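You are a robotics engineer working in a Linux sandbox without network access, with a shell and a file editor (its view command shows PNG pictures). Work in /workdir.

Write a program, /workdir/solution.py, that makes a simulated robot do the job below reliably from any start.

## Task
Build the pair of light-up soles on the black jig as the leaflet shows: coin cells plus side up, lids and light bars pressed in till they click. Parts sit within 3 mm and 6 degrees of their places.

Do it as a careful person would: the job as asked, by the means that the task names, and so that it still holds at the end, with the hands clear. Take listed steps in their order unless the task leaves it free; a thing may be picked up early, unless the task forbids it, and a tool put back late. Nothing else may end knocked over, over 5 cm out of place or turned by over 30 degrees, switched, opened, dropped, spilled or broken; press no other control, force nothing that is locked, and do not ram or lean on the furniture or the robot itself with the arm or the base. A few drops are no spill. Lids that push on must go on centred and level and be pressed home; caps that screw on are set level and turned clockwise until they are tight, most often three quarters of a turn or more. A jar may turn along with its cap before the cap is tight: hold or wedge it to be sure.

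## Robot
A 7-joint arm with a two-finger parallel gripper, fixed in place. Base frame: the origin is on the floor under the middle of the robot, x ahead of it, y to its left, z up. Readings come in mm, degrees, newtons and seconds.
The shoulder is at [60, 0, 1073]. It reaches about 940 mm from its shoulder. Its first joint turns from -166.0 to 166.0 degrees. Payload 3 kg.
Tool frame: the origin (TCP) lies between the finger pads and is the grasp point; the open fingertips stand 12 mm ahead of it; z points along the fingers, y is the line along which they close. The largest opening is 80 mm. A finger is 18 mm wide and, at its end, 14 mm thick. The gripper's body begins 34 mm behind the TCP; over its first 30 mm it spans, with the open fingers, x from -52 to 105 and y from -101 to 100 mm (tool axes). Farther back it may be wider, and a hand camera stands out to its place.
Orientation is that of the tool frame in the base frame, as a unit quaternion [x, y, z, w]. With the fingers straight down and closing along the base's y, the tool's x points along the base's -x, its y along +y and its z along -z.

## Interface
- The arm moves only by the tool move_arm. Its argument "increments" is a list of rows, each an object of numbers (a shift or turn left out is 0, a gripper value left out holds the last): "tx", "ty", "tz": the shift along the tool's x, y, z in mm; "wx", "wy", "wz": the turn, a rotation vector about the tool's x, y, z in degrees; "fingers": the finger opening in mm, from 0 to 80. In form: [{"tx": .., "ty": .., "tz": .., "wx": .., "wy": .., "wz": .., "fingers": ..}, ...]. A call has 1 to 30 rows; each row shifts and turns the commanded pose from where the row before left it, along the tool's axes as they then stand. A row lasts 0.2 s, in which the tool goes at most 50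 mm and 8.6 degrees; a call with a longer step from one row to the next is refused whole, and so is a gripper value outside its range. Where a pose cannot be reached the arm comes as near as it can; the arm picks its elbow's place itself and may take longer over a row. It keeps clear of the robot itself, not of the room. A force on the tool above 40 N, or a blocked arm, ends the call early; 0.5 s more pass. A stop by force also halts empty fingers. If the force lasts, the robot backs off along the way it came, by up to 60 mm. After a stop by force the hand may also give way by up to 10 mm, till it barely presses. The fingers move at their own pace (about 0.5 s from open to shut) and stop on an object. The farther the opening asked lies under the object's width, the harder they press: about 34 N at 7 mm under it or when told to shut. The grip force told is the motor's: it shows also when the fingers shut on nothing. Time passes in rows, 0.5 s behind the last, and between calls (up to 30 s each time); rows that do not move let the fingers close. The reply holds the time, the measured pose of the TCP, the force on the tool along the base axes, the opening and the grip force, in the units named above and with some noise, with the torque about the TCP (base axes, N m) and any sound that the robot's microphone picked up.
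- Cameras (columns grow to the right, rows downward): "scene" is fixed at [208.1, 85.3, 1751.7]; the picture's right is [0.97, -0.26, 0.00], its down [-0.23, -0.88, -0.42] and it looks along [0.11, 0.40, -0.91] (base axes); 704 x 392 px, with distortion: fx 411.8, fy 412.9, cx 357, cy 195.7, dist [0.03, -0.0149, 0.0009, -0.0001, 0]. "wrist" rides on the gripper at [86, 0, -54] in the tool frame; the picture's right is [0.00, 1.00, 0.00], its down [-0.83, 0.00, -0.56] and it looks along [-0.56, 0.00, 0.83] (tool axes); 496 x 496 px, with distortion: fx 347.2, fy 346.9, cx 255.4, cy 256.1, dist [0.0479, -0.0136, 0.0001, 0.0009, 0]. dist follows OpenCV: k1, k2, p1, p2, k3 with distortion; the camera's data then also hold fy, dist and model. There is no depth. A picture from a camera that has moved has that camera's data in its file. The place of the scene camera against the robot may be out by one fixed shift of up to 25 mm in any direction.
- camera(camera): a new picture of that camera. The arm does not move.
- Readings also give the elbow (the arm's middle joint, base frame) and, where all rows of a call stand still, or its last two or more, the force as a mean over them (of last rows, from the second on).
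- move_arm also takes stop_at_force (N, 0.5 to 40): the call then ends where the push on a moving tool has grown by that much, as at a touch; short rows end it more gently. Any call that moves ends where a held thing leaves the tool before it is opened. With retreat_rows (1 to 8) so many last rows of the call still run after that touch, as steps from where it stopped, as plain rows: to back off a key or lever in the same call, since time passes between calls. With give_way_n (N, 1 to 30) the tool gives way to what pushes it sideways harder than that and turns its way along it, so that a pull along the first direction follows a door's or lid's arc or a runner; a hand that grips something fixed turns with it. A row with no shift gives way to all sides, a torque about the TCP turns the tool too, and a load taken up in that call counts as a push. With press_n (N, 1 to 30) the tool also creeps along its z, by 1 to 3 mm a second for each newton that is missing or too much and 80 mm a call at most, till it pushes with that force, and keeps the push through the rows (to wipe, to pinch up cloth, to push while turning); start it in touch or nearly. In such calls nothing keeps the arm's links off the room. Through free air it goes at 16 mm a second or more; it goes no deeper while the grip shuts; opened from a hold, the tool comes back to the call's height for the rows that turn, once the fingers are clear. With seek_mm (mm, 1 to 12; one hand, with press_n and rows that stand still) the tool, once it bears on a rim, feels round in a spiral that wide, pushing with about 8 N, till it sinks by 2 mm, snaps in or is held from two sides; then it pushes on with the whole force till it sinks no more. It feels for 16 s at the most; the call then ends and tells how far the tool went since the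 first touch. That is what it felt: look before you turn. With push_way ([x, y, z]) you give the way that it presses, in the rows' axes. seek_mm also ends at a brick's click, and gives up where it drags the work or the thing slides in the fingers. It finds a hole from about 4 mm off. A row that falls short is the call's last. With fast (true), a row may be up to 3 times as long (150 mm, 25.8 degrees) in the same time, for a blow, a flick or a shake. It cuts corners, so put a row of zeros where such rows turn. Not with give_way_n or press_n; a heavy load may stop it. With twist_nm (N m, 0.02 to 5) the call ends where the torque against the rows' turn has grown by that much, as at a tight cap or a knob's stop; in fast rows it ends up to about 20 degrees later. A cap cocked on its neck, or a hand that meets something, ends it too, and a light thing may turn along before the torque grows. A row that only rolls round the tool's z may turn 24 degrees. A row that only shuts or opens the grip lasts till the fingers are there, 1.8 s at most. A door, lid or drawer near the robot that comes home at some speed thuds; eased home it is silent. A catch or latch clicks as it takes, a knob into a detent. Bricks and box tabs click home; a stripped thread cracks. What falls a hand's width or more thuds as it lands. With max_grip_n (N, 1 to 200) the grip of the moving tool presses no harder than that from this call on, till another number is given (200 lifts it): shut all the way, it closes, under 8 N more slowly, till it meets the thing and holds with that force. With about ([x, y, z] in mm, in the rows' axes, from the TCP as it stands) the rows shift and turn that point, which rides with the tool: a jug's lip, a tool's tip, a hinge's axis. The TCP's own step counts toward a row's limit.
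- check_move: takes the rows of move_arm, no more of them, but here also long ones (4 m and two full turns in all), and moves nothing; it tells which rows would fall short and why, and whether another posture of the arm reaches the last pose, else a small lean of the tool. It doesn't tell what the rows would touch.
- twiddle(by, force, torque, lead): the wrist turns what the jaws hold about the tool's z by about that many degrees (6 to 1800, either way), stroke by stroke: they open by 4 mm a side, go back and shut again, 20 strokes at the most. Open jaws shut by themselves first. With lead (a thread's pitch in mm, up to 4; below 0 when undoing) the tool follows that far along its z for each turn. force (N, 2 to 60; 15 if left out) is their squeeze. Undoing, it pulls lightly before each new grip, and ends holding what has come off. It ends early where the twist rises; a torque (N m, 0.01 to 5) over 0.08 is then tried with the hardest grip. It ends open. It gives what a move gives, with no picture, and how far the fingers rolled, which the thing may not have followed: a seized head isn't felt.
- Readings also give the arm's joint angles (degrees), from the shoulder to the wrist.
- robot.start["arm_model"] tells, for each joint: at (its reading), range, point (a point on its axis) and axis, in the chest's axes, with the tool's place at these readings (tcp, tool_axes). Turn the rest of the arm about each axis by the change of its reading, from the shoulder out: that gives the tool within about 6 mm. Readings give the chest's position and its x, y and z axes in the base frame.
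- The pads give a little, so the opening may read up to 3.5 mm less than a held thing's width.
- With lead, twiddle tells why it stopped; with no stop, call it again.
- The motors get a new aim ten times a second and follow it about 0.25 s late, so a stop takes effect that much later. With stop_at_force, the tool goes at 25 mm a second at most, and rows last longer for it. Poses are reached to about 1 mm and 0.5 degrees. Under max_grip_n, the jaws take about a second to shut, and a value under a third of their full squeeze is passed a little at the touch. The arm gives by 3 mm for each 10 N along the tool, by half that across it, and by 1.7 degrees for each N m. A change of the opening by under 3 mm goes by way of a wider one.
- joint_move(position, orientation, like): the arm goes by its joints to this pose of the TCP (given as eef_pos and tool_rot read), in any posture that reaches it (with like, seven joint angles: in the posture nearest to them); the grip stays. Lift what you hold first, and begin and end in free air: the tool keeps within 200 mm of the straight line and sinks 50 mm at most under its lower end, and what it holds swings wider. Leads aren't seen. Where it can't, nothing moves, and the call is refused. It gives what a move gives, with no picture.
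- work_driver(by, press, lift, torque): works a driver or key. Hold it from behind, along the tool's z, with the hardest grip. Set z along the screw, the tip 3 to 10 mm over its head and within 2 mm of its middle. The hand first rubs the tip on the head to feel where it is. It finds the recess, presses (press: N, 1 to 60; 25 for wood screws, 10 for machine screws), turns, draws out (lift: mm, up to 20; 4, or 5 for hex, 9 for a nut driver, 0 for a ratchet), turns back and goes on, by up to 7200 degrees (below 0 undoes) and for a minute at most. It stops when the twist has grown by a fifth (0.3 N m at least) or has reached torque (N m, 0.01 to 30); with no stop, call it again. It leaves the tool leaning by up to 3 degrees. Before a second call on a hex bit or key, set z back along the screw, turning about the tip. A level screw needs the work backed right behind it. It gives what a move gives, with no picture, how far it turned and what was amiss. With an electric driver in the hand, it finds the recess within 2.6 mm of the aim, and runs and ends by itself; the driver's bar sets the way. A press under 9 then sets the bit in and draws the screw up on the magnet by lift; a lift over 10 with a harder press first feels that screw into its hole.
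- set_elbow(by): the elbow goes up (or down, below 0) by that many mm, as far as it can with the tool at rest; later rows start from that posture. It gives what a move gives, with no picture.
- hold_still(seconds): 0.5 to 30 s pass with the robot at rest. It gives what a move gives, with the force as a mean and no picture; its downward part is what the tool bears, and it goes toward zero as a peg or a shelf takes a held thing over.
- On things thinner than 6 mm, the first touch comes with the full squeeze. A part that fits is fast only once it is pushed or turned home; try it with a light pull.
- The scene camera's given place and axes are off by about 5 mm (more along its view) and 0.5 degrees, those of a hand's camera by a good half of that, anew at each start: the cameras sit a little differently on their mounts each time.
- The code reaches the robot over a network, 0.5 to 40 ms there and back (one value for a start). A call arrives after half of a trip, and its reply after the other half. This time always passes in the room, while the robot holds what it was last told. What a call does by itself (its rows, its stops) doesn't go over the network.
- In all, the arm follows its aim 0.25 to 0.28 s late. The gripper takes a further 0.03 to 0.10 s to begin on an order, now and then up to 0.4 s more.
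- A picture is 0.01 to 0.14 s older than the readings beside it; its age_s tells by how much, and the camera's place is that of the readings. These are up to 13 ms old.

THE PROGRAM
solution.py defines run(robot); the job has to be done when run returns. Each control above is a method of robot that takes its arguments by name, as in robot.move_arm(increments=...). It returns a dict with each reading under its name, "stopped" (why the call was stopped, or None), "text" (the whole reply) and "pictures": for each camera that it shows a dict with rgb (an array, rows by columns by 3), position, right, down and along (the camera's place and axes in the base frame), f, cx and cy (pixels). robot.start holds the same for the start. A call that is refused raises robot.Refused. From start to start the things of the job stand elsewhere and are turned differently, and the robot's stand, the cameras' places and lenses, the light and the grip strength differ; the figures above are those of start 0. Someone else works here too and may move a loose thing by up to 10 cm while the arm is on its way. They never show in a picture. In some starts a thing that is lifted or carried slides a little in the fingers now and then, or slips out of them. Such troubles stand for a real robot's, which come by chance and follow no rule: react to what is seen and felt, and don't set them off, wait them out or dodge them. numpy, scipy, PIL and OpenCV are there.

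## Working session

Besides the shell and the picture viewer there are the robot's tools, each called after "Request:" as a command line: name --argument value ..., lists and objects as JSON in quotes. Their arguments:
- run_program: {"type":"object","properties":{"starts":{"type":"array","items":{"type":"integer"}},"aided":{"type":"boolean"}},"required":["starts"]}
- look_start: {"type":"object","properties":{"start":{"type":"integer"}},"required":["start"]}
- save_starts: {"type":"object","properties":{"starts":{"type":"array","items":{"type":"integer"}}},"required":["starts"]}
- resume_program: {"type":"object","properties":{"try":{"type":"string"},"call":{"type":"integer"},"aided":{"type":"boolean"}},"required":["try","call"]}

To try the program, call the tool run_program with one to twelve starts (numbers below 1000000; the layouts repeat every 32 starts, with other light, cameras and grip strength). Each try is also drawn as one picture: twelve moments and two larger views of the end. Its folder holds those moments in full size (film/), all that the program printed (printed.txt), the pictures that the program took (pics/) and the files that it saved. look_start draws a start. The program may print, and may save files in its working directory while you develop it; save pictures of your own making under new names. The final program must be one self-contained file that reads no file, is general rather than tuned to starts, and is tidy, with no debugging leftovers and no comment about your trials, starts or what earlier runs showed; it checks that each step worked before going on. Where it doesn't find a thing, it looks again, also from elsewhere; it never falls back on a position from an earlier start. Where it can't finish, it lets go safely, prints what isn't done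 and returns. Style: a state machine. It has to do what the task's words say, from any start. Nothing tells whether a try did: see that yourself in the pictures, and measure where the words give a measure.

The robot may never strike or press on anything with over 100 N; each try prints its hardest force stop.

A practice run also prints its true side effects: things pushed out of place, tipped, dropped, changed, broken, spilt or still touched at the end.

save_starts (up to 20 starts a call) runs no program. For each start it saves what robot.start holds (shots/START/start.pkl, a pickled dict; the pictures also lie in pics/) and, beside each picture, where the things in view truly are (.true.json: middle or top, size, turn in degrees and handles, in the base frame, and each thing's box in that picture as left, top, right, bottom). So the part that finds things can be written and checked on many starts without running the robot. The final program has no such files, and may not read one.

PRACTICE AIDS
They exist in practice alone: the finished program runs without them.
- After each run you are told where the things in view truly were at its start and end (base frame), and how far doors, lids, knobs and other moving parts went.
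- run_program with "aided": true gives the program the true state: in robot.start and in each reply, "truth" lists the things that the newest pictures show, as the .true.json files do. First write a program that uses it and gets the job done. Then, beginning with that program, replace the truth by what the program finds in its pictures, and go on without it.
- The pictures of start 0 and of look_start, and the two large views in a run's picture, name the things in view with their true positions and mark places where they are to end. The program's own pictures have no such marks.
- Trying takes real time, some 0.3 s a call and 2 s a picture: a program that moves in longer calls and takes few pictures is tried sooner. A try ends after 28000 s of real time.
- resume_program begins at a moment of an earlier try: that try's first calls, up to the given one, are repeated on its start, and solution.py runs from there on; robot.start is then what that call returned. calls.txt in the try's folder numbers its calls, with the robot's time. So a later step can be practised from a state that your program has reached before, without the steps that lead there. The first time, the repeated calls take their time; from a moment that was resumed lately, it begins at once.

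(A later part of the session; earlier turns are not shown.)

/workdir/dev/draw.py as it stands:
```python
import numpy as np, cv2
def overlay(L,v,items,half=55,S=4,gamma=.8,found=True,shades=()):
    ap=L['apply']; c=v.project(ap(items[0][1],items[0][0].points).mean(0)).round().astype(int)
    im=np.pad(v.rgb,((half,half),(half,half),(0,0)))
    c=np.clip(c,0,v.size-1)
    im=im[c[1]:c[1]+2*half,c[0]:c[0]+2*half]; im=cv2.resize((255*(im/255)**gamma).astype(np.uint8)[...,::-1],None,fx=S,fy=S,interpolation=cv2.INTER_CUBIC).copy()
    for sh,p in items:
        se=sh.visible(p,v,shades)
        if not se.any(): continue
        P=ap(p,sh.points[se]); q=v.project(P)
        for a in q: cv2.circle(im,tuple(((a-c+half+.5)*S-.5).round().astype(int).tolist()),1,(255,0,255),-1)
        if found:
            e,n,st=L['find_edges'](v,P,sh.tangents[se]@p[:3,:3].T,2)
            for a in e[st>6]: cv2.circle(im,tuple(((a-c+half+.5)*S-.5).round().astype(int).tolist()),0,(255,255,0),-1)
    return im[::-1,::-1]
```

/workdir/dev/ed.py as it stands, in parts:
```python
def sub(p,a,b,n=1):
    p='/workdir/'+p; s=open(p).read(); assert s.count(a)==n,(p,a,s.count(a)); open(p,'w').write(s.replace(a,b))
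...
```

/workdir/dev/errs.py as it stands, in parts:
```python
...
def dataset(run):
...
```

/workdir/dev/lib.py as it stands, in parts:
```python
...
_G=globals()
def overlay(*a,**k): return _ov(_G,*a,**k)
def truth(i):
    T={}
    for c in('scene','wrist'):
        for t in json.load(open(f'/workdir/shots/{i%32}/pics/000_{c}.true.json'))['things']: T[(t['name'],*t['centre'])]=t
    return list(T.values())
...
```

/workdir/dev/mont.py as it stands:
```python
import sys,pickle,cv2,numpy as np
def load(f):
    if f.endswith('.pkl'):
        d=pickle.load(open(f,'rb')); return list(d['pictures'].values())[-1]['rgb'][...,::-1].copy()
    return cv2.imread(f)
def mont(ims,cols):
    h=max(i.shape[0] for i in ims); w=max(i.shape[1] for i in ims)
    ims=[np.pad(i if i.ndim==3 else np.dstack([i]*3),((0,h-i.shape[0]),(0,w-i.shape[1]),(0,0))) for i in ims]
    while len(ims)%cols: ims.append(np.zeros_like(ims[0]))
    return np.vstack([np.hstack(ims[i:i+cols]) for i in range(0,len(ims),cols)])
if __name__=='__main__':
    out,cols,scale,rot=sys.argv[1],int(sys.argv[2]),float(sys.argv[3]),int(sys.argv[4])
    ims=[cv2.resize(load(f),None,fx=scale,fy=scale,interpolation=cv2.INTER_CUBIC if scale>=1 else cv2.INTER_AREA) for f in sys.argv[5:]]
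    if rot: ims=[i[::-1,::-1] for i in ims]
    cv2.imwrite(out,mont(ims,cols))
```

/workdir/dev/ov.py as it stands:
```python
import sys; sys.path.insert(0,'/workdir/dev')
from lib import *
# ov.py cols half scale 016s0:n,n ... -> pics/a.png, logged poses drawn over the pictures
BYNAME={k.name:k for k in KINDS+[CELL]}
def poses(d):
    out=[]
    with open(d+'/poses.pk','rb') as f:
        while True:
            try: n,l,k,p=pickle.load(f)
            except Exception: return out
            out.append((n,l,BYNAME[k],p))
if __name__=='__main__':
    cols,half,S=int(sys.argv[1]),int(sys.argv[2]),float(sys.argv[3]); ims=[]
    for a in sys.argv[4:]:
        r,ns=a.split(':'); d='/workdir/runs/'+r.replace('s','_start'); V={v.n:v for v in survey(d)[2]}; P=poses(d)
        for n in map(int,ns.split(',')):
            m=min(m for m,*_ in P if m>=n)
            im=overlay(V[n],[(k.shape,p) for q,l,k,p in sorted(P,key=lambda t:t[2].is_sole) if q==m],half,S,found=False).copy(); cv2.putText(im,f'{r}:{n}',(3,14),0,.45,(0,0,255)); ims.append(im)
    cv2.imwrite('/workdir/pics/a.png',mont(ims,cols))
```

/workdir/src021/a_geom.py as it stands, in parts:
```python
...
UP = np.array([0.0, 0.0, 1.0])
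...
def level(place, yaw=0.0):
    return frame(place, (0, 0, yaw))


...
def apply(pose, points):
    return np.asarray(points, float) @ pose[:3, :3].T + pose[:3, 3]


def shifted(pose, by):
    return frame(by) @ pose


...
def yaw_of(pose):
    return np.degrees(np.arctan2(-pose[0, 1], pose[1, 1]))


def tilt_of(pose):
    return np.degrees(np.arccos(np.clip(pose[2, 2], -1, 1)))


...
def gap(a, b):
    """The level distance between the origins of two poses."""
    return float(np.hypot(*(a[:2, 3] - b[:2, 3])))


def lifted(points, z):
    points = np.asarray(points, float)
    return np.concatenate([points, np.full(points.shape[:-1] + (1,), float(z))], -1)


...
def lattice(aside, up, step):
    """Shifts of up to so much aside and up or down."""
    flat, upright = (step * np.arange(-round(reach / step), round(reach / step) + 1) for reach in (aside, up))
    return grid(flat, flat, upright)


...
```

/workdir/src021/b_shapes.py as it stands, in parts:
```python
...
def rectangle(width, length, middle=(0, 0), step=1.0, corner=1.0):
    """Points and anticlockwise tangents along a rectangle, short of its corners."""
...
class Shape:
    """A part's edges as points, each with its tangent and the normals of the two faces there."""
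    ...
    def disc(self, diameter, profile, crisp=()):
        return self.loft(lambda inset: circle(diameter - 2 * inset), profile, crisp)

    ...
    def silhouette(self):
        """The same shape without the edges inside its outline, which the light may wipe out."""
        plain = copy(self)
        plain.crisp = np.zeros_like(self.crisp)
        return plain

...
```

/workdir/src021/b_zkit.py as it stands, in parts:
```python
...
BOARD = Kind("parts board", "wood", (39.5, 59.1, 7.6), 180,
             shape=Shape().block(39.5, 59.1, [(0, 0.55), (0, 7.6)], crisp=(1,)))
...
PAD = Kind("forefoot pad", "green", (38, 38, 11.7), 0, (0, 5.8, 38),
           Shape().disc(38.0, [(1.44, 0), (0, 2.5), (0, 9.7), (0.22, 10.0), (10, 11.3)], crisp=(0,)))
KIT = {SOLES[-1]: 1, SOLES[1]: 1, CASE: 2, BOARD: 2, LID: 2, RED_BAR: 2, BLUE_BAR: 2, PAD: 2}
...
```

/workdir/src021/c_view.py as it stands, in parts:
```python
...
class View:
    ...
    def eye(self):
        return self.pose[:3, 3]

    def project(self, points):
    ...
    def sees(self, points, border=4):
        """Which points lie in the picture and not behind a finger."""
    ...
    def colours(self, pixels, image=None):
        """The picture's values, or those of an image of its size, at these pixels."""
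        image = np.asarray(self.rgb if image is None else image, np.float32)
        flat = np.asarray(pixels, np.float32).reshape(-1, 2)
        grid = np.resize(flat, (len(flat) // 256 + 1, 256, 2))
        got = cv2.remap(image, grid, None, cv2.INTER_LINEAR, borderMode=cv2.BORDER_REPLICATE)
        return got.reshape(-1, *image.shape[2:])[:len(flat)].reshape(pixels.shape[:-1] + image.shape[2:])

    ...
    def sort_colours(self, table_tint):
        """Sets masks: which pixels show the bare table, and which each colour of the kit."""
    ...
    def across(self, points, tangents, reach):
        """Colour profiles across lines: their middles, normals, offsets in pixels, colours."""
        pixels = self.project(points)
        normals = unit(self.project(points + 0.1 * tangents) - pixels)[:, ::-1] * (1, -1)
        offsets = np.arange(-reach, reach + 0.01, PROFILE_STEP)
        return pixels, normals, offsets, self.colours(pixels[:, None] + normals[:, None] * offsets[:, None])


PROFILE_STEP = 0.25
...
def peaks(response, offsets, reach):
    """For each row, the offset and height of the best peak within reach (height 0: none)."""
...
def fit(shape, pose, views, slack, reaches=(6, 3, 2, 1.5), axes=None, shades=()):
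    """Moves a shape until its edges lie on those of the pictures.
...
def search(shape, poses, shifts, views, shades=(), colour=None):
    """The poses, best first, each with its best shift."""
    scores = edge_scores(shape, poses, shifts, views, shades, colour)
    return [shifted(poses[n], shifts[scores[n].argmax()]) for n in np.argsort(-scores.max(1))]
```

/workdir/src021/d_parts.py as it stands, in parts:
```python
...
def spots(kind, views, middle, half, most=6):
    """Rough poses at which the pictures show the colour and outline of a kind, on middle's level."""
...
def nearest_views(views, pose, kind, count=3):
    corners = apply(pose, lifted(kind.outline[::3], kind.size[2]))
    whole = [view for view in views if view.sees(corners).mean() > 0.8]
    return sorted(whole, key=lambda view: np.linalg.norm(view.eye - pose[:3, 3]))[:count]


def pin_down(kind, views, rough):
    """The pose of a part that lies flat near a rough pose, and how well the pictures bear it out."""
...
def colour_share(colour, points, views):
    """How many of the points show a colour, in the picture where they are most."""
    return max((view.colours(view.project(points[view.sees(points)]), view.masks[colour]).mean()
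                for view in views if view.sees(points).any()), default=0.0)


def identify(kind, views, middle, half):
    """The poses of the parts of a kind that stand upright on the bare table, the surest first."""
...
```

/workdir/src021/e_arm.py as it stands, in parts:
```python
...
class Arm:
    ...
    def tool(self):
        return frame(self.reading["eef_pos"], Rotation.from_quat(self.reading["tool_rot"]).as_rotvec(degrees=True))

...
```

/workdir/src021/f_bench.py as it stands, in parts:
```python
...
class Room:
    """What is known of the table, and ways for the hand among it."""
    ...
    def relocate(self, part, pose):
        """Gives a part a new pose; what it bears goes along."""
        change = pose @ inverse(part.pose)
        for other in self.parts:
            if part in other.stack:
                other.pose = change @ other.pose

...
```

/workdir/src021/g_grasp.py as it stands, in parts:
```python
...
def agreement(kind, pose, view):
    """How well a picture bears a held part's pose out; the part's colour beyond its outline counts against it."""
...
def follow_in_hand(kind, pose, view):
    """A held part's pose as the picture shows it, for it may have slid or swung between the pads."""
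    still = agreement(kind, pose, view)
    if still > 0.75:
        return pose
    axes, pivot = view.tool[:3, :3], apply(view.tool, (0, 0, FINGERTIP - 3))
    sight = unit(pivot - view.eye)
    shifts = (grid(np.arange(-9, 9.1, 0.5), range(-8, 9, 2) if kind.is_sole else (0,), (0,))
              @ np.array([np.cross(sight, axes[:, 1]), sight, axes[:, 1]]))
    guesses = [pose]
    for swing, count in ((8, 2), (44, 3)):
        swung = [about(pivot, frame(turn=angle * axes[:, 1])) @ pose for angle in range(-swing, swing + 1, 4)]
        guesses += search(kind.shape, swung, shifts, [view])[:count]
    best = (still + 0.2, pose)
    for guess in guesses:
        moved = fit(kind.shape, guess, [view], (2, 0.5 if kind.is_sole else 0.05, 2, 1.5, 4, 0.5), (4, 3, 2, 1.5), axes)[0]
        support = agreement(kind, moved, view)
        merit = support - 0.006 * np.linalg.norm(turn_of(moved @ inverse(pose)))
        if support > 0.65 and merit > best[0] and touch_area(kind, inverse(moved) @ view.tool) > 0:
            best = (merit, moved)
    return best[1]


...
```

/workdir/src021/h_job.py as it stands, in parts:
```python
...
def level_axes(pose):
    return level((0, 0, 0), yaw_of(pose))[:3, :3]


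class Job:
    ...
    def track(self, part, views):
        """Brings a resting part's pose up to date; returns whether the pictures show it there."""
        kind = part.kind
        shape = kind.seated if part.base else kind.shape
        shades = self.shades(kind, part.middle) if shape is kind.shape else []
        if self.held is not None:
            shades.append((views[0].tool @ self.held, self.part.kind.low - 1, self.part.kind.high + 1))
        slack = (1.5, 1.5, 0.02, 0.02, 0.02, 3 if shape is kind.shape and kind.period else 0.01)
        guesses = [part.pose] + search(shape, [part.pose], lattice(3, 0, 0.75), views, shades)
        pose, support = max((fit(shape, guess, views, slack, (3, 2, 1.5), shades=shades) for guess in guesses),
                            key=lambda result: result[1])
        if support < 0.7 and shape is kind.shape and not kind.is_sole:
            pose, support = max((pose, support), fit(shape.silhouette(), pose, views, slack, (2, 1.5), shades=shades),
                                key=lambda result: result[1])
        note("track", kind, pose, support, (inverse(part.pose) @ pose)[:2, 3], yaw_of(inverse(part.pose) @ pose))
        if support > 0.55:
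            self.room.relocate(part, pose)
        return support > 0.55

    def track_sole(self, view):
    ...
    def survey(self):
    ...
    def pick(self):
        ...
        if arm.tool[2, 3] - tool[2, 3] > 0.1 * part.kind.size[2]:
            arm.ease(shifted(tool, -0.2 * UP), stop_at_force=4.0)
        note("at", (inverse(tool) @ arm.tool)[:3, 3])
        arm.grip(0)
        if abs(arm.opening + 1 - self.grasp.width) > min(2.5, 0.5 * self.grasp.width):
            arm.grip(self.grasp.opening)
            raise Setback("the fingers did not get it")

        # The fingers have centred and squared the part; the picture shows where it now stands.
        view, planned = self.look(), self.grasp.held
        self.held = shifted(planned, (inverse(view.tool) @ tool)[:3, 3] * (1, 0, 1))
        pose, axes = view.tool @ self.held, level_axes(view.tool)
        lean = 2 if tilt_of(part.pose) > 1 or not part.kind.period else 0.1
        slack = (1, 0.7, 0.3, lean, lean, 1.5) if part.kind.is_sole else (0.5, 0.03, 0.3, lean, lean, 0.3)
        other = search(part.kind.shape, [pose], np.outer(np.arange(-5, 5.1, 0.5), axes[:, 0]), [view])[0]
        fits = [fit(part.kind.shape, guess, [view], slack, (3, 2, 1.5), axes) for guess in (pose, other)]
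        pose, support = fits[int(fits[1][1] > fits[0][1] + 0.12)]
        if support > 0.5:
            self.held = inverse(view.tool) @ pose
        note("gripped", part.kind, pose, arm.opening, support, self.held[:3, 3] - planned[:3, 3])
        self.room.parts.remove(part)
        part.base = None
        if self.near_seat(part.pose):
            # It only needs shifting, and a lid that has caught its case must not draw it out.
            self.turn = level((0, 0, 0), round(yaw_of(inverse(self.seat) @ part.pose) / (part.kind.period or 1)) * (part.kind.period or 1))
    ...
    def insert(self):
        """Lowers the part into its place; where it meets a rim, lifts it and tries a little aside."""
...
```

View /workdir/pics/a.png

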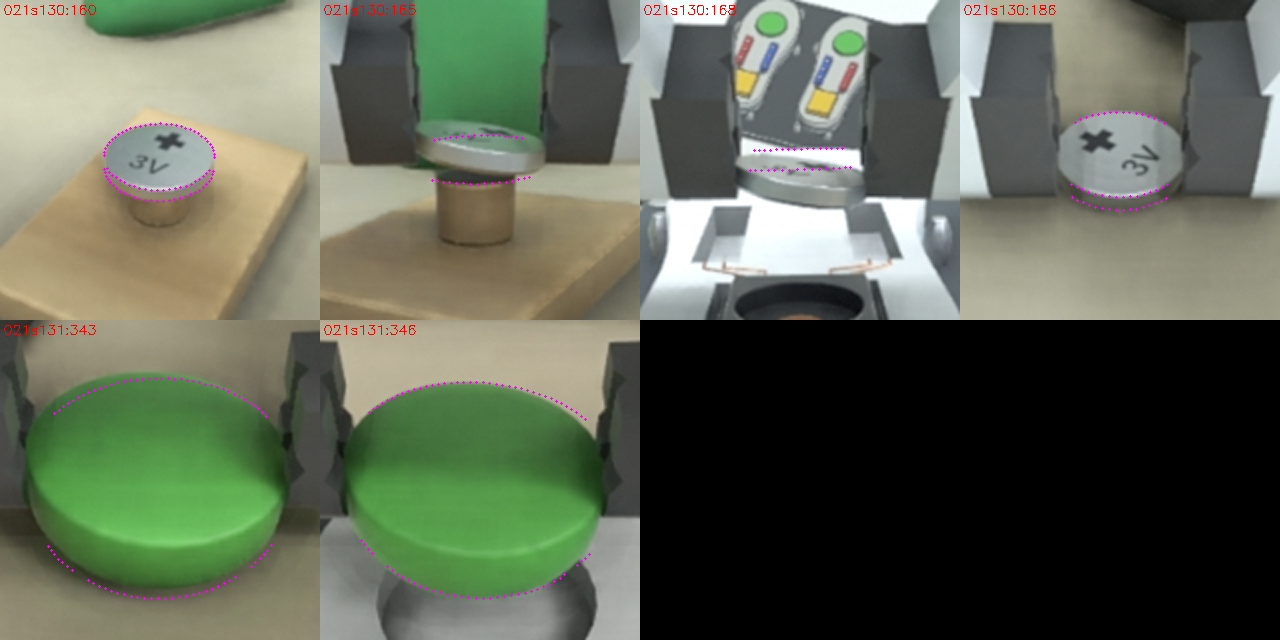

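```bash
cd /workdir && rm dev/hand.pk && cat > dev/t_grip.py <<'E'
import sys; sys.path.insert(0,'/workdir/dev')
from errs import *
S=defaultdict(list)
def tint_of(d,jig):
    arm,jig,vs=survey(d); ring=apply(jig,lifted(np.vstack([rectangle(s,s,step=4)[0] for s in (252,272,292)]),-10))
    v=next(v for v in vs if v.sees(ring).mean()>.6); return np.median(v.colours(v.project(ring[v.sees(ring)]),v.tint),0)
def variant(k,pose,v,sx,sz,lean,way,follow):
    axes=level_axes(v.tool); slack=(sx,0.03,sz,lean,lean,0.3)
    gs=[pose]
    if way is not None: gs.append(search(k.shape,[pose],np.outer(np.arange(-5,5.1,.5),axes@way),[v])[0])
    fits=[fit(k.shape,g,[v],slack,(3,2,1.5),axes) for g in gs]
    p,s=fits[int(fits[-1][1]>fits[0][1]+0.12)]
    p=p if s>.5 else pose
    return follow_in_hand(k,p,v) if follow else p
X,Z=np.array([1.,0,0]),np.array([0,0,.5])
VAR={'now':(.5,.3,None,X,0),'now+f':(.5,.3,None,X,1),'nosearch+f':(.5,.3,None,None,1),'z':(.15,1,None,Z,0),'z+f':(.15,1,None,Z,1),'z4':(.15,1,4,Z,1),'mid':(.4,.7,None,Z,1),'mid4':(.4,.7,4,Z,1),'eq':(.5,.5,None,Z,1),'none':(.001,.001,.001,None,0)}
for run in sys.argv[1:]:
  for d,jig,off,rows in dataset(run):
    tt=tint_of(d,jig); last={}
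    for m,l,k,p,t,v in rows:
        if l=='track': last[k]=p
        if l=='gripped' and not k.is_sole and gap(p,jig)>130 and tilt_of(last[k])<1:
            v.sort_colours(tt); ax=level_axes(v.tool)
            p0=last[k] if not k.period else level(last[k][:3,3],yaw_of(p)); p0=shifted(p0,ax[:,1]*((v.tool[:3,3]-p0[:3,3])@ax[:,1]))
            for name,(sx,sz,lean,way,fo) in VAR.items():
                q=variant(k,p0,v,sx,sz,lean or (0.1 if k.period else 2),way,fo)
                S[(k.name.split()[-1],name)].append([*((apply(q,k.middle)-t['centre']-off)@ax),tilt_of(q)-t['tilt'],agreement(k,q,v)])
for key in sorted(S):
    a=np.array(S[key]); print('%-18s'%' '.join(key),len(a),'mean',a.mean(0),'sd',a.std(0)[[0,2,3]],'max',abs(a).max(0)[[0,2,3]])
E
time python dev/t_grip.py 018 019 021
```

```text
bar eq             94 mean [-0.29 -0.08 -0.17 -0.08  0.81] sd [0.53 0.29 0.37] max [1.69 0.82 1.98]
bar mid            94 mean [-0.25 -0.08 -0.2  -0.08  0.81] sd [0.52 0.3  0.37] max [1.85 0.78 1.98]
bar mid4           94 mean [-0.19 -0.08 -0.24  0.55  0.82] sd [0.51 0.31 0.56] max [1.96 0.85 1.99]
bar none           94 mean [ 0.04 -0.09 -0.49 -0.11  0.77] sd [0.49 0.32 0.37] max [2.16 1.62 2.  ]
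bar nosearch+f     94 mean [-0.16 -0.08 -0.28 -0.07  0.81] sd [0.52 0.28 0.37] max [1.56 0.97 1.98]
bar now            94 mean [-0.13 -0.08 -0.28 -0.07  0.81] sd [0.59 0.28 0.37] max [2.29 0.97 1.98]
bar now+f          94 mean [-0.13 -0.08 -0.28 -0.07  0.81] sd [0.59 0.28 0.37] max [2.29 0.97 1.98]
bar z              94 mean [-0.01 -0.08 -0.35 -0.07  0.8 ] sd [0.49 0.32 0.37] max [2.11 1.03 1.98]
bar z+f            94 mean [-0.03 -0.08 -0.33 -0.06  0.8 ] sd [0.52 0.33 0.36] max [2.11 0.9  1.98]
bar z4             94 mean [-0.01 -0.08 -0.36  0.57  0.81] sd [0.49 0.32 0.56] max [2.08 0.92 2.05]
case eq            48 mean [-0.08 -0.07 -0.39  0.09  0.97] sd [0.38 0.18 0.03] max [0.93 0.7  0.15]
case mid           48 mean [-0.08 -0.07 -0.39  0.09  0.97] sd [0.37 0.19 0.03] max [0.97 0.72 0.16]
case mid4          48 mean [-0.31 -0.07 -0.24  0.78  0.96] sd [0.37 0.19 0.25] max [0.98 0.69 1.35]
case none          48 mean [-0.12 -0.07 -0.35  0.    0.94] sd [0.47 0.22 0.  ] max [1.22 0.86 0.  ]
case nosearch+f    48 mean [-0.09 -0.07 -0.39  0.09  0.97] sd [0.37 0.17 0.03] max [0.9  0.69 0.15]
case now           48 mean [-0.09 -0.07 -0.39  0.09  0.97] sd [0.37 0.17 0.03] max [0.9  0.69 0.15]
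case now+f         48 mean [-0.09 -0.07 -0.39  0.09  0.97] sd [0.37 0.17 0.03] max [0.9  0.69 0.15]
case z             48 mean [-0.1  -0.07 -0.38  0.09  0.97] sd [0.39 0.23 0.04] max [1.13 0.79 0.22]
case z+f           48 mean [-0.1  -0.07 -0.38  0.09  0.97] sd [0.39 0.23 0.04] max [1.13 0.79 0.22]
case z4            48 mean [-0.15 -0.07 -0.35  0.68  0.97] sd [0.41 0.23 0.28] max [1.12 0.8  1.45]
cell eq            50 mean [ 0.18 -0.21 -0.66 -0.02  0.96] sd [0.58 0.33 2.75] max [ 1.52  1.49 17.19]
cell mid           50 mean [ 0.12 -0.21 -0.65 -0.03  0.96] sd [0.58 0.46 2.72] max [ 1.52  2.72 17.19]
cell mid4          50 mean [ 0.12 -0.21 -0.65  0.12  0.96] sd [0.58 0.46 2.69] max [ 1.52  2.77 17.19]
cell none          50 mean [ 0.05 -0.21 -0.85 -1.88  0.68] sd [0.55 0.4  1.59] max [1.19 2.92 7.95]
cell nosearch+f    50 mean [ 0.25 -0.21 -0.74  0.    0.96] sd [0.6  0.42 2.71] max [ 1.52  2.78 17.19]
cell now           50 mean [ 0.33 -0.21 -0.76 -0.43  0.95] sd [0.58 0.39 1.26] max [2.09 2.77 6.  ]
cell now+f         50 mean [ 0.3  -0.21 -0.74  0.03  0.96] sd [0.63 0.42 2.64] max [ 2.09  2.77 17.19]
cell z             50 mean [ 0.06 -0.21 -0.61 -0.5   0.94] sd [0.55 0.46 1.41] max [1.16 2.72 6.91]
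cell z+f           50 mean [ 0.04 -0.21 -0.59 -0.03  0.96] sd [0.59 0.48 2.72] max [ 1.52  2.72 17.19]
cell z4            50 mean [ 0.04 -0.21 -0.59  0.11  0.96] sd [0.59 0.48 2.7 ] max [ 1.52  2.74 17.19]
lid eq             49 mean [-0.11 -0.03 -0.39  0.04  0.79] sd [0.4  0.36 0.2 ] max [1.19 1.11 0.92]
lid mid            49 mean [-0.09 -0.03 -0.4   0.04  0.79] sd [0.4  0.36 0.2 ] max [1.18 1.13 0.92]
lid mid4           49 mean [ 0.1  -0.02 -0.55  0.65  0.77] sd [0.42 0.41 0.56] max [1.46 1.47 3.26]
lid none           49 mean [ 0.16 -0.03 -0.7  -0.1   0.67] sd [0.46 0.36 0.46] max [1.49 1.26 3.  ]
lid nosearch+f     49 mean [-0.04 -0.03 -0.44  0.05  0.78] sd [0.41 0.35 0.2 ] max [1.18 1.04 0.91]
lid now            49 mean [-0.07 -0.03 -0.46 -0.02  0.76] sd [0.43 0.33 0.47] max [1.18 1.04 3.  ]
lid now+f          49 mean [-0.04 -0.03 -0.44  0.05  0.78] sd [0.41 0.35 0.2 ] max [1.18 1.04 0.91]
lid z              49 mean [ 0.06 -0.03 -0.56 -0.01  0.74] sd [0.43 0.36 0.48] max [1.23 1.36 3.  ]
lid z+f            49 mean [ 0.08 -0.03 -0.53  0.06  0.77] sd [0.41 0.39 0.2 ] max [1.23 1.36 0.89]
lid z4             49 mean [ 0.12 -0.02 -0.57  0.63  0.77] sd [0.44 0.44 0.51] max [1.47 1.49 2.91]
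pad eq             47 mean [ 0.11 -0.06 -0.34  0.04  0.83] sd [0.53 0.45 1.07] max [1.59 1.56 2.97]
pad mid            47 mean [ 0.07 -0.06 -0.31  0.06  0.82] sd [0.52 0.45 1.08] max [1.59 1.56 2.98]
pad mid4           47 mean [ 0.04 -0.07 -0.36  0.47  0.82] sd [0.51 0.47 1.09] max [1.58 1.55 4.46]
pad none           47 mean [-0.15 -0.05 -0.72 -2.08  0.42] sd [0.44 0.66 1.91] max [1.44 2.47 6.98]
pad nosearch+f     47 mean [ 0.16 -0.05 -0.54  0.3   0.81] sd [0.73 0.63 1.02] max [2.32 1.92 3.99]
pad now            47 mean [ 0.54 -0.06 -0.72  0.02  0.81] sd [0.86 0.64 1.46] max [2.9  2.56 6.98]
pad now+f          47 mean [ 0.55 -0.06 -0.68  0.12  0.83] sd [0.9  0.66 1.1 ] max [2.9  2.56 3.08]
pad z              47 mean [-0.07 -0.05 -0.22  0.09  0.81] sd [0.46 0.42 1.16] max [1.57 1.32 3.15]
pad z+f            47 mean [ 0.   -0.05 -0.24  0.16  0.82] sd [0.54 0.46 1.16] max [1.57 1.53 3.15]
pad z4             47 mean [-0.04 -0.06 -0.34  0.59  0.81] sd [0.53 0.53 1.05] max [1.63 1.65 4.49]
real	2m11.898s
user	1m44.862s
sys	0m1.908s
```

```bash
cd /workdir && python - <<'E'
import sys; sys.path.insert(0,'dev')
from ed import *
J='src/h_job.py'; G='src/g_grasp.py'
sub(J,'''        lean = 2 if tilt_of(part.pose) > 1 or not part.kind.period else 0.1
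        slack = (1, 0.7, 0.3, lean, lean, 1.5) if part.kind.is_sole else (0.5, 0.03, 0.3, lean, lean, 0.3)
        other = search(part.kind.shape, [pose], np.outer(np.arange(-5, 5.1, 0.5), axes[:, 0]), [view])[0]
        fits = [fit(part.kind.shape, guess, [view], slack, (3, 2, 1.5), axes) for guess in (pose, other)]
''','''        lean = 2.5 if tilt_of(part.pose) > 1 or not part.kind.period else 0.1
        slack = (1, 0.7, 0.3, lean, lean, 1.5) if part.kind.is_sole else (0.25, 0.03, 0.7, lean, lean, 0.3)
        raised = search(part.kind.shape, [pose], np.outer(np.arange(-1, 3.1, 0.25), UP), [view])[0]
        fits = [fit(part.kind.shape, guess, [view], slack, (3, 2, 1.5), axes) for guess in (pose, raised)]
''')
sub(J,"# The fingers have centred and squared the part; the picture shows where it now stands.","# The fingers centre and square the part, and may squeeze it up a little.")
sub(G,'''    best = (still + 0.2, pose)
    for guess in guesses:
        moved = fit(kind.shape, guess, [view], (2, 0.5 if kind.is_sole else 0.05, 2, 1.5, 4, 0.5), (4, 3, 2, 1.5), axes)[0]
''','''    slack = (1.5, 0.5 if kind.is_sole else 0.05, 2.5, 1.5 if kind.period else 4, 4, 0.5)
    best = (still + 0.2, pose)
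    for guess in guesses:
        moved = fit(kind.shape, guess, [view], slack, (4, 3, 2, 1.5), axes)[0]
''')
E
cat > dev/t_short.py <<'E'
import sys; sys.path.insert(0,'dev')
from lib import *
ims=[]
for d in sys.argv[1:]:
  for l in open(d+'/steps.txt'):
    if '!! short' not in l: continue
    arm,jig,vs=survey(d); n=int(l.split()[0]); vs=[v for v in vs if v.n<=n]
    ring=apply(jig,lifted(np.vstack([rectangle(s,s,step=4)[0] for s in (252,272,292)]),-10)); v=next(v for v in vs if v.sees(ring).mean()>.9); tt=np.median(v.colours(v.project(ring[v.sees(ring)]),v.tint),0)
    for v in vs: v.sort_colours(tt)
    room=Room(arm,jig); views=[v for v in vs if v.eye[2]>room.table+240]; T=truth(int(d.split('start')[1]))
    for kind,c in KIT.items():
        got=identify(kind,views,room.jig.pose,520)
        if len(got)>=c: continue
        print(d,n,kind.name,len(got))
        for score,rough in spots(kind,views,room.jig.pose,520,12):
            if any(gap(rough,g)<10 for g in got): continue
            ok=any(np.hypot(*(rough[:2,3]-t['centre'][:2]))<12 and (kind.name.split()[-1] in t['name'] or (kind is BOARD and 'cell' in t['name'])) for t in T)
            if not ok: continue
            sh=colour_share("table", apply(rough, lifted(kind.outline * (1 + 20 / kind.size[:2]), 0)), views); pose,sup=pin_down(kind,views,rough)
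            print('   ',rough[:2,3],'%.2f %.2f %.2f'%(score,sup,sh))
            for v in nearest_views(views,rough,kind): ims.append(overlay(v,[(kind.shape,pose)],40 if not kind.is_sole else 120,3 if not kind.is_sole else 1,found=False).copy())
cv2.imwrite('pics/a.png',mont(ims,6))
E
python dev/t_short.py runs/021_start{94,129,130}
```

```text
runs/021_start94 35 blue light bar 1
    [252.56 336.73] 0.39 0.59 0.94
runs/021_start129 34 forefoot pad 1
    [660.38 341.9 ] 0.96 0.35 1.00
runs/021_start129 46 forefoot pad 1
    [661.79 340.49] 0.95 0.36 1.00
runs/021_start130 35 forefoot pad 1
    [248.81 501.46] 0.97 0.16 1.00
```

View /workdir/pics/a.png

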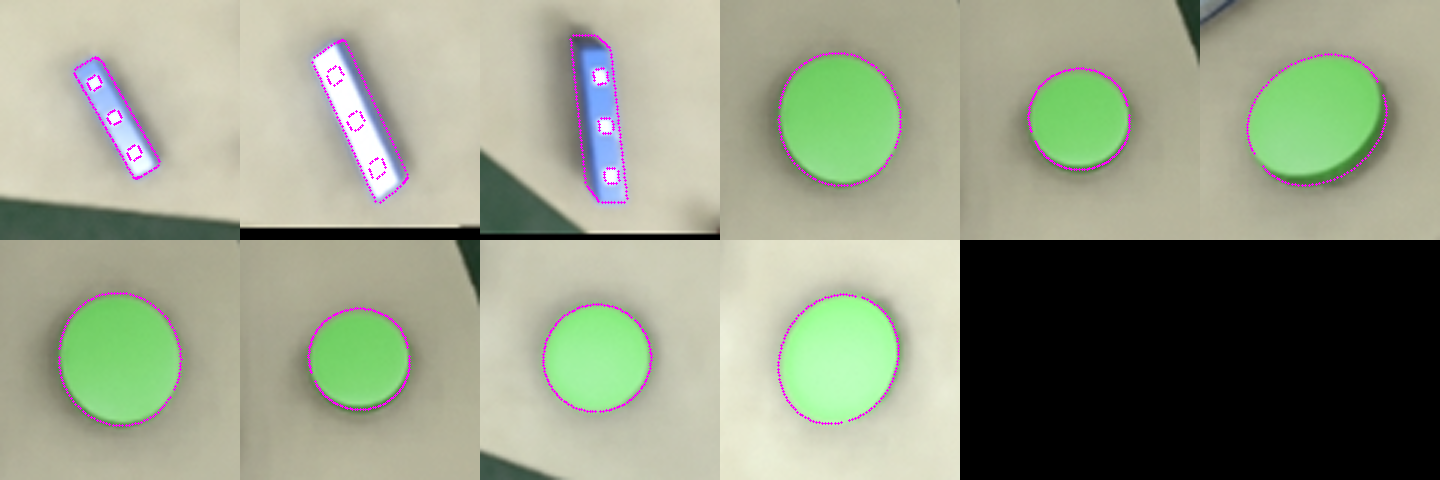

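```bash
cd /workdir && cat > dev/t_chroma.py <<'E'
import sys; sys.path.insert(0,'/workdir/dev')
from errs import *
import lib
S=defaultdict(list)
def mk(g):
    def find_edges(view, points, tangents, reach):
        pixels, normals, offsets, profile = view.across(points, tangents, reach + 2.5)
        slope = gaussian_filter1d(profile, 0.6 / PROFILE_STEP, axis=1, order=1, mode="nearest") / PROFILE_STEP
        y=(slope@np.array([.299,.587,.114]))[...,None]
        slope=y+g*(slope-y)
        offset, strength = peaks(np.linalg.norm(slope, axis=2), offsets, reach)
        shadow_gain = np.sqrt(110 / np.clip(profile.mean((1, 2)), 28, 110))
        return pixels + normals * offset[:, None], normals, strength * shadow_gain
    return find_edges
def track(kind,pose,views):
    shape=kind.shape; slack = (1.5, 1.5, 0.02, 0.02, 0.02, 3 if kind.period else 0.01)
    guesses = [pose] + search(shape, [pose], lattice(3, 0, 0.75), views)
    pose, support = max((fit(shape, guess, views, slack, (3, 2, 1.5)) for guess in guesses), key=lambda result: result[1])
    if support < 0.7 and not kind.is_sole:
        pose, support = max((pose, support), fit(shape.silhouette(), pose, views, slack, (2, 1.5)), key=lambda result: result[1])
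    return pose,support
rng=np.random.default_rng(0)
for run in sys.argv[1:]:
  for d,jig,off,rows in dataset(run):
    for m,l,k,p,t,v in rows:
        if l=='track' and gap(p,jig)>130 and t['tilt']<2:
            p0=shifted(p,(*rng.normal(size=2)*.6,0)); far=shifted(p,level_axes(v.tool)[:,1]*(k.radius*2+8))
            for g in (1,1.6,2.2,3):
                lib._G['find_edges']=mk(g); q,s=track(k,p0,[v])
                S[(k.name.split()[-1],g)].append([*((apply(q,k.middle)-t['centre']-off)@level_axes(v.tool))[:2],s,track(k,far,[v])[1]])
for key in sorted(S):
    a=np.array(S[key]); print('%-5s %.1f'%key,len(a),'mean',a.mean(0)[:2],'sd',a.std(0)[:2],'max',abs(a).max(0)[:2],'support',np.percentile(a[:,2],[0,5,25,50]),'false',np.percentile(a[:,3],[50,95,100]))
E
time python dev/t_chroma.py 018 019 021
```

```text
bar   1.0 102 mean [ 0.02 -0.05] sd [0.45 0.42] max [1.12 1.07] support [0.67 0.84 0.96 0.99] false [0.   0.23 0.31]
bar   1.6 102 mean [ 0.02 -0.04] sd [0.44 0.41] max [1.11 1.01] support [0.69 0.88 0.98 0.99] false [0.   0.25 0.33]
bar   2.2 102 mean [ 0.02 -0.04] sd [0.44 0.41] max [1.11 1.  ] support [0.67 0.89 0.99 0.99] false [0.   0.26 0.37]
bar   3.0 102 mean [ 0.02 -0.04] sd [0.44 0.41] max [1.11 0.99] support [0.69 0.91 0.98 0.99] false [0.   0.28 0.42]
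case  1.0 48 mean [-0.06 -0.14] sd [0.4 0.4] max [0.98 0.99] support [0.88 0.93 0.97 0.99] false [0.   0.24 0.44]
case  1.6 48 mean [-0.06 -0.14] sd [0.4 0.4] max [0.98 0.99] support [0.89 0.93 0.97 0.99] false [0.   0.2  0.42]
case  2.2 48 mean [-0.06 -0.14] sd [0.4 0.4] max [0.98 0.99] support [0.89 0.93 0.97 0.99] false [0.   0.22 0.44]
case  3.0 48 mean [-0.06 -0.14] sd [0.4 0.4] max [0.98 0.99] support [0.91 0.93 0.97 0.99] false [0.   0.25 0.45]
cell  1.0 50 mean [ 0.11 -0.16] sd [0.42 0.37] max [0.91 1.1 ] support [0.68 0.74 0.78 0.84] false [0.16 0.22 0.27]
cell  1.6 50 mean [ 0.11 -0.17] sd [0.43 0.38] max [0.91 1.14] support [0.69 0.72 0.77 0.82] false [0.17 0.23 0.26]
cell  2.2 50 mean [ 0.11 -0.17] sd [0.43 0.38] max [0.92 1.16] support [0.69 0.72 0.76 0.81] false [0.16 0.22 0.23]
cell  3.0 50 mean [ 0.11 -0.18] sd [0.43 0.38] max [0.92 1.16] support [0.68 0.69 0.73 0.79] false [0.16 0.22 0.23]
lid   1.0 49 mean [0.23 0.01] sd [0.42 0.42] max [1.31 1.3 ] support [0.93 0.99 1.   1.  ] false [0.   0.21 0.33]
lid   1.6 49 mean [0.24 0.01] sd [0.42 0.42] max [1.31 1.31] support [0.93 1.   1.   1.  ] false [0.   0.21 0.34]
lid   2.2 49 mean [0.23 0.01] sd [0.42 0.42] max [1.29 1.31] support [0.93 1.   1.   1.  ] false [0.   0.21 0.36]
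lid   3.0 49 mean [0.22 0.02] sd [0.42 0.42] max [1.27 1.32] support [0.94 1.   1.   1.  ] false [0.   0.21 0.39]
pad   1.0 48 mean [-0.17 -0.15] sd [0.47 0.44] max [1.43 1.04] support [0.57 0.6  0.68 0.83] false [0.   0.17 0.22]
pad   1.6 48 mean [ 0.01 -0.11] sd [0.42 0.46] max [0.89 1.  ] support [0.58 0.64 0.86 0.89] false [0.   0.18 0.22]
pad   2.2 48 mean [ 0.11 -0.1 ] sd [0.41 0.46] max [0.9  1.03] support [0.58 0.71 0.87 0.9 ] false [0.   0.17 0.23]
pad   3.0 48 mean [ 0.14 -0.1 ] sd [0.41 0.45] max [0.92 1.  ] support [0.58 0.69 0.86 0.89] false [0.   0.19 0.24]
sole  1.0 48 mean [ 0.24 -0.08] sd [0.52 0.45] max [1.4  1.42] support [0.9  0.91 0.93 0.95] false [0. 0. 0.]
sole  1.6 48 mean [ 0.24 -0.08] sd [0.52 0.45] max [1.4  1.42] support [0.9  0.91 0.94 0.95] false [0. 0. 0.]
sole  2.2 48 mean [ 0.24 -0.08] sd [0.52 0.45] max [1.4  1.43] support [0.9  0.91 0.93 0.95] false [0. 0. 0.]
sole  3.0 48 mean [ 0.24 -0.08] sd [0.52 0.45] max [1.41 1.42] support [0.9  0.91 0.93 0.95] false [0. 0. 0.]
real	0m44.229s
user	0m41.459s
sys	0m1.391s
```

```bash
cd /workdir && python - <<'E'
import sys; sys.path.insert(0,'dev')
from ed import *
J='src/h_job.py'; V='src/c_view.py'
sub(V,'''    offset, strength = peaks(np.linalg.norm(slope, axis=2), offsets, reach)
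''','''    # The camera blurs hue more than brightness, so a change of hue counts double.
    slope = 2 * slope - (slope @ (0.3, 0.59, 0.11))[..., None]
    offset, strength = peaks(np.linalg.norm(slope, axis=2), offsets, reach)
''')
sub(J,'''        if support > 0.55:
            self.room.relocate(part, pose)
        return support > 0.55
''','''        seen = support > (0.55 if kind.period else 0.45)
        if seen:
            self.room.relocate(part, pose)
        return seen
''')
E
cat src/d_jig.py; grep -H "track forefoot pad 0.[56]" runs/0{18,19,21}*/steps.txt | cut -c1-90; python dev/t_short.py runs/021_start{94,129,130}
```

```text
# ---------------------------------------------------------------- the jig and the hand camera's mount


def plan_view(view, pose, half, scale, image=None):
    """A level square about a pose, seen from above (rows along y), and where it is in sight."""
    steps = np.arange(-half, half + 0.01, scale)
    points = apply(pose, lifted(np.stack(np.meshgrid(steps, steps), -1), 0))
    return view.colours(view.project(points), image), view.sees(points, 1)


def jig_drawing(half, scale, yaw=0.0):
    """How bright the empty jig and the table round it look from above."""
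    count = len(np.arange(-half, half + 0.01, scale))
    sheet = np.full((4 * count, 4 * count), 160, np.uint8)

    def dots(points):
        turned = apply(level((half, half, 0), yaw), lifted(points, 0))[:, :2]
        return [np.round(turned * 4 / scale + 1.5).astype(np.int32)]

    cv2.fillPoly(sheet, dots(rectangle(JIG_SIDE, JIG_SIDE)[0]), 70)
    for line, width in [(OUTLINES[0][:120], 1.3), (OUTLINES[0][120:], 1.3)] + JIG_PRINT:
        cv2.polylines(sheet, dots(line), False, 220, max(1, round(width * 4 / scale)))
    return cv2.resize(sheet, (count, count), interpolation=cv2.INTER_AREA).astype(np.float32)


def fine_detail(image):
    return cv2.GaussianBlur(image, None, 1.0) - cv2.GaussianBlur(image, None, 3.0)


def find_jig(view, height):
    """The jig's rough pose in a picture and how well its print matches there (0 to 1)."""
    half, scale = 1000, 6.0
    colours, seen = plan_view(view, level((0, 0, height)), half, scale)
    grey = np.minimum(colours.mean(-1), 180)
    grey = np.where(seen, grey, 115).astype(np.float32)
    turns = np.arange(0, 90, 5)
    scores = np.array([cv2.matchTemplate(grey, jig_drawing(150, scale, yaw), cv2.TM_CCOEFF_NORMED)
                       for yaw in turns])
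    best_score = scores.max(0) * seen[25:-25, 25:-25]
    print_ = fine_detail(jig_drawing(100, 2.0))
    best = (0.0, None)
    for _ in range(4):
        row, column = np.unravel_index(best_score.argmax(), best_score.shape)
        cv2.circle(best_score, (int(column), int(row)), 9, 0, -1)
        place = (column * scale + 150 - half, row * scale + 150 - half, height)
        for yaw in turns[scores[:, row, column].argmax()] + np.add.outer((0, 90, 180, 270), (-6, -3, 0, 3, 6)).ravel():
            near = fine_detail(plan_view(view, level(place, yaw), 136, 2.0)[0].mean(-1))
            _, score, _, at = cv2.minMaxLoc(cv2.matchTemplate(near, print_, cv2.TM_CCOEFF_NORMED))
            if score > best[0]:
                best = (score, level(place, yaw) @ level((2 * at[0] - 36, 2 * at[1] - 36, 0)))
    return best[1], best[0]


def find_lines(view, jig, reach):
    """The printed outlines in a picture: their points in the jig's frame, pixels and normals."""
    local = lifted(OUTLINES[0], 0)
    points = apply(jig, local)
    pixels, normals, offsets, profile = view.across(points, lifted(OUTLINES[1], 0) @ jig[:3, :3].T, reach + 4)
    ridge = -gaussian_filter1d(profile.mean(2), 1 / PROFILE_STEP, axis=1, order=2, mode="nearest")
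    offset, strength = peaks(ridge / PROFILE_STEP ** 2, offsets, reach)
    found = view.sees(points, 8) & (strength > max(4, 0.4 * np.median(strength)))
    return local[found], (pixels + normals * offset[:, None])[found], normals[found]


def calibrate(views, jig):
    """From pictures of the empty jig: its pose, the camera's error on its mount, and the misfit (px)."""
    slack = np.r_[5, 5, 5, 1, 1, 1, 50, 50, 50, 20, np.tile([0.15] * 3 + [0.04] * 3, len(views))]
    values = np.zeros(len(slack))

    def set_up(x):
        x = x * slack
        for view, own in zip(views, x[10:].reshape(-1, 6) + x[:6]):
            view.pose = view.told @ frame(own[:3], own[3:])
        return jig @ level(x[6:9], x[9])

    def misses(x, lines):
        pose = set_up(x)
        return np.hstack([((view.project(apply(pose, local)) - pixels) * normals).sum(1)
                          for view, (local, pixels, normals) in zip(views, lines)])

    def cost(x, lines, scale):
        miss = misses(x, lines)
        return np.r_[np.sign(miss) * 0.5 * np.sqrt(np.log1p((miss / scale) ** 2)), x]

    for reach in (14, 7, 3, 2):
        pose = set_up(values)
        lines = [find_lines(view, pose, reach) for view in views]
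        values = least_squares(cost, values, args=(lines, reach / 5), max_nfev=8).x
    miss = abs(misses(values, lines))
    misfit = np.median(miss) if len(miss) > 80 * len(views) else np.inf
    return set_up(values), frame(*(values * slack)[:6].reshape(2, 3)), misfit


runs/018_start73/steps.txt:354 track forefoot pad 0.60 [0.9 -0.8] 0.00
runs/018_start79/steps.txt:409 track forefoot pad 0.62 [0.7 -0.0] 0.00
runs/018_start84/steps.txt:386 track forefoot pad 0.59 [0.2 -0.1] 0.00
runs/018_start88/steps.txt:410 track forefoot pad 0.61 [0.9 -0.2] 0.00
runs/019_start106/steps.txt:474 track forefoot pad 0.69 [0.3 -0.2] 0.00
runs/019_start89/steps.txt:367 track forefoot pad 0.69 [0.4 -0.4] 0.00
runs/019_start91/steps.txt:354 track forefoot pad 0.68 [-0.3 0.2] -0.00
runs/019_start91/steps.txt:376 track forefoot pad 0.67 [-0.4 -0.9] -0.00
runs/019_start92/steps.txt:337 track forefoot pad 0.56 [2.0 -1.3] 0.00
runs/019_start93/steps.txt:342 track forefoot pad 0.61 [0.7 -0.0] 0.00
runs/019_start95/steps.txt:340 track forefoot pad 0.64 [0.9 0.0] 0.00
runs/021_start128/steps.txt:354 track forefoot pad 0.60 [0.6 -0.4] 0.00
runs/021_start129/steps.txt:400 track forefoot pad 0.67 [1.1 -0.8] 0.00
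runs/021_start133/steps.txt:351 track forefoot pad 0.66 [0.5 -0.3] -0.00
runs/021_start94/steps.txt:356 track forefoot pad 0.64 [0.2 0.1] -0.00
runs/021_start94 35 blue light bar 1
    [252.56 336.73] 0.39 0.66 0.94
```

```bash
cd /workdir && python - <<'E'
import sys; sys.path.insert(0,'dev')
from ov import *
ims=[]
for r,n in (('018s73',354),('018s84',386),('018s88',410),('019s92',337),('019s93',342),('021s128',354)):
    d='runs/'+r.replace('s','_start'); v={v.n:v for v in survey(d)[2]}[n]; p=[p for m,l,k,p in poses(d) if m==n][0]
    g=[p]+search(PAD.shape,[p],lattice(3,0,.75),[v])
    p,s=max((fit(PAD.shape,q,[v],(1.5,1.5,.02,.02,.02,.01),(3,2,1.5)) for q in g),key=lambda r:r[1]); print(r,s)
    ims.append(overlay(v,[(PAD.shape,p)],55,4).copy())
cv2.imwrite('pics/a.png',mont(ims,3))
E
```

```text
018s73 0.6779661016949152
018s84 0.8319327731092437
018s88 0.8067226890756303
019s92 0.5847457627118644
019s93 0.8823529411764706
021s128 0.6554621848739496
```

View /workdir/pics/a.png

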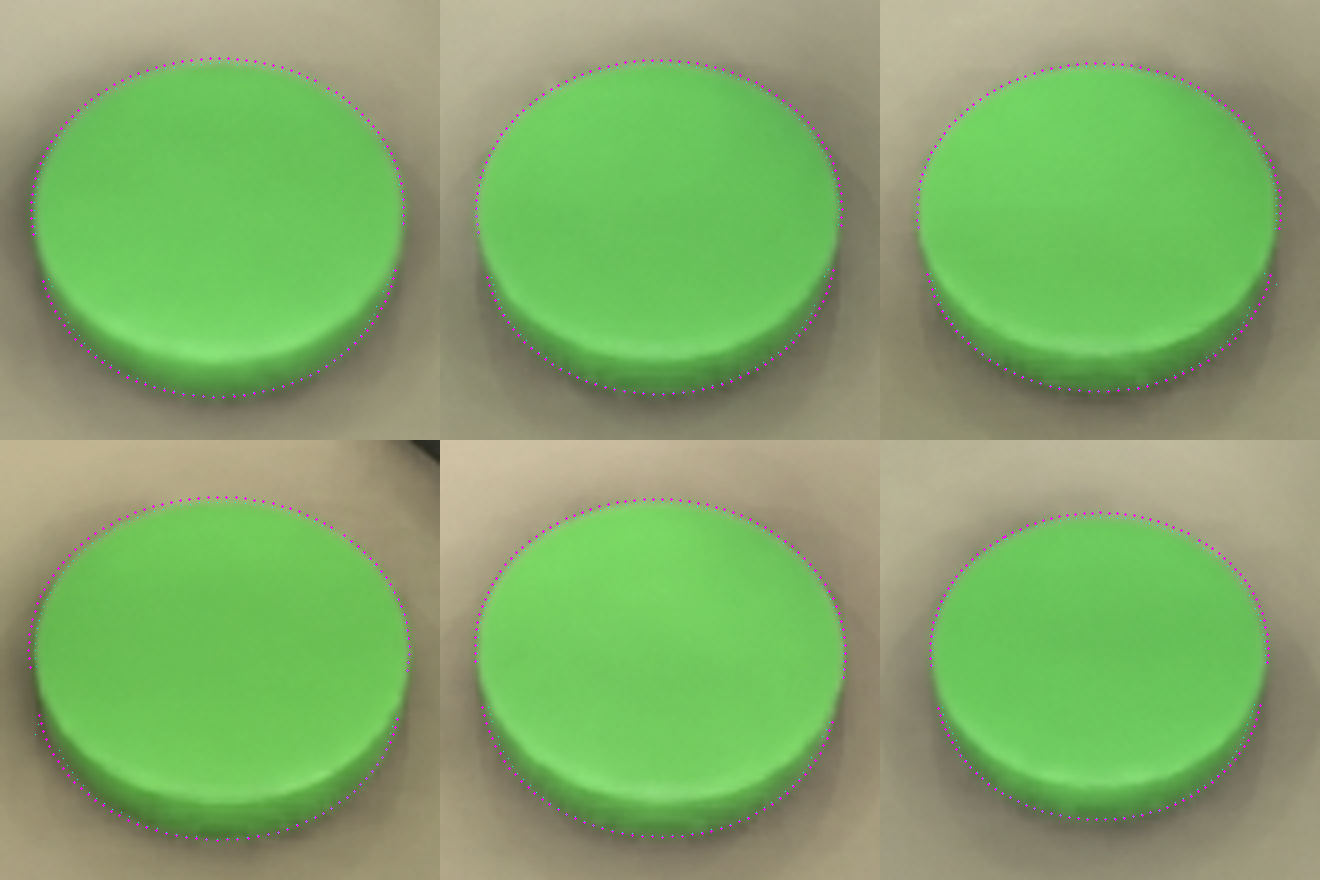

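```bash
cd /workdir && python - <<'E'
import sys; sys.path.insert(0,'dev')
from ov import *
D=[]
for run in ('018','019','021'):
  for d in sorted(glob.glob(f'runs/{run}_*')):
    arm,jig,vs=survey(d); V={v.n:v for v in vs}
    for n,l,k,p in poses(d):
        if k is PAD and n in V and (l=='gripped' or (l=='track' and gap(p,jig)>130)): D.append((l,V[n],p))
print(len(D))
for dia,lo,top,foot in ((38,2.5,9.7,1.44),(37.7,2.5,9.7,1.44),(37.4,2.5,9.7,1.44),(37.1,2.5,9.7,1.44),(37.7,2.5,9.3,1.44),(37.4,2.5,9.3,1.44),(37.6,2.0,9.5,1.44),(37.6,3,9.5,2),(37.6,2.5,9.5,2)):
    sh=Shape().disc(dia,[(foot,0),(0,lo),(0,top),(0.22,top+.3),(10,11.3)],crisp=(0,))
    a=[fit(sh,p,[v],(1.5,1.5,.02,.02,.02,.01),(3,2,1.5))[1] for l,v,p in D if l=='track']
    b=[fit(sh,p,[v],(.25,.03,.7,2.5,2.5,.3),(3,2,1.5),level_axes(v.tool))[1] for l,v,p in D if l!='track']
    print(dia,lo,top,foot,np.percentile(a,[0,10,50]),np.percentile(b,[0,10,50]))
E
```

```text
96
38 2.5 9.7 1.44 [0.08 0.7  0.89] [0.33 0.72 0.99]
37.7 2.5 9.7 1.44 [0.08 0.92 0.93] [0.4  0.7  0.97]
37.4 2.5 9.7 1.44 [0.09 0.93 0.96] [0.46 0.71 0.99]
37.1 2.5 9.7 1.44 [0.09 0.85 0.96] [0.38 0.68 0.97]
37.7 2.5 9.3 1.44 [0.07 0.92 0.95] [0.42 0.67 0.99]
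37.4 2.5 9.3 1.44 [0.08 0.88 0.96] [0.45 0.7  0.99]
37.6 2.0 9.5 1.44 [0.09 0.93 0.95] [0.44 0.68 0.91]
37.6 3 9.5 2 [0.09 0.89 0.94] [0.59 0.67 0.97]
37.6 2.5 9.5 2 [0.09 0.91 0.95] [0.45 0.66 0.89]
```

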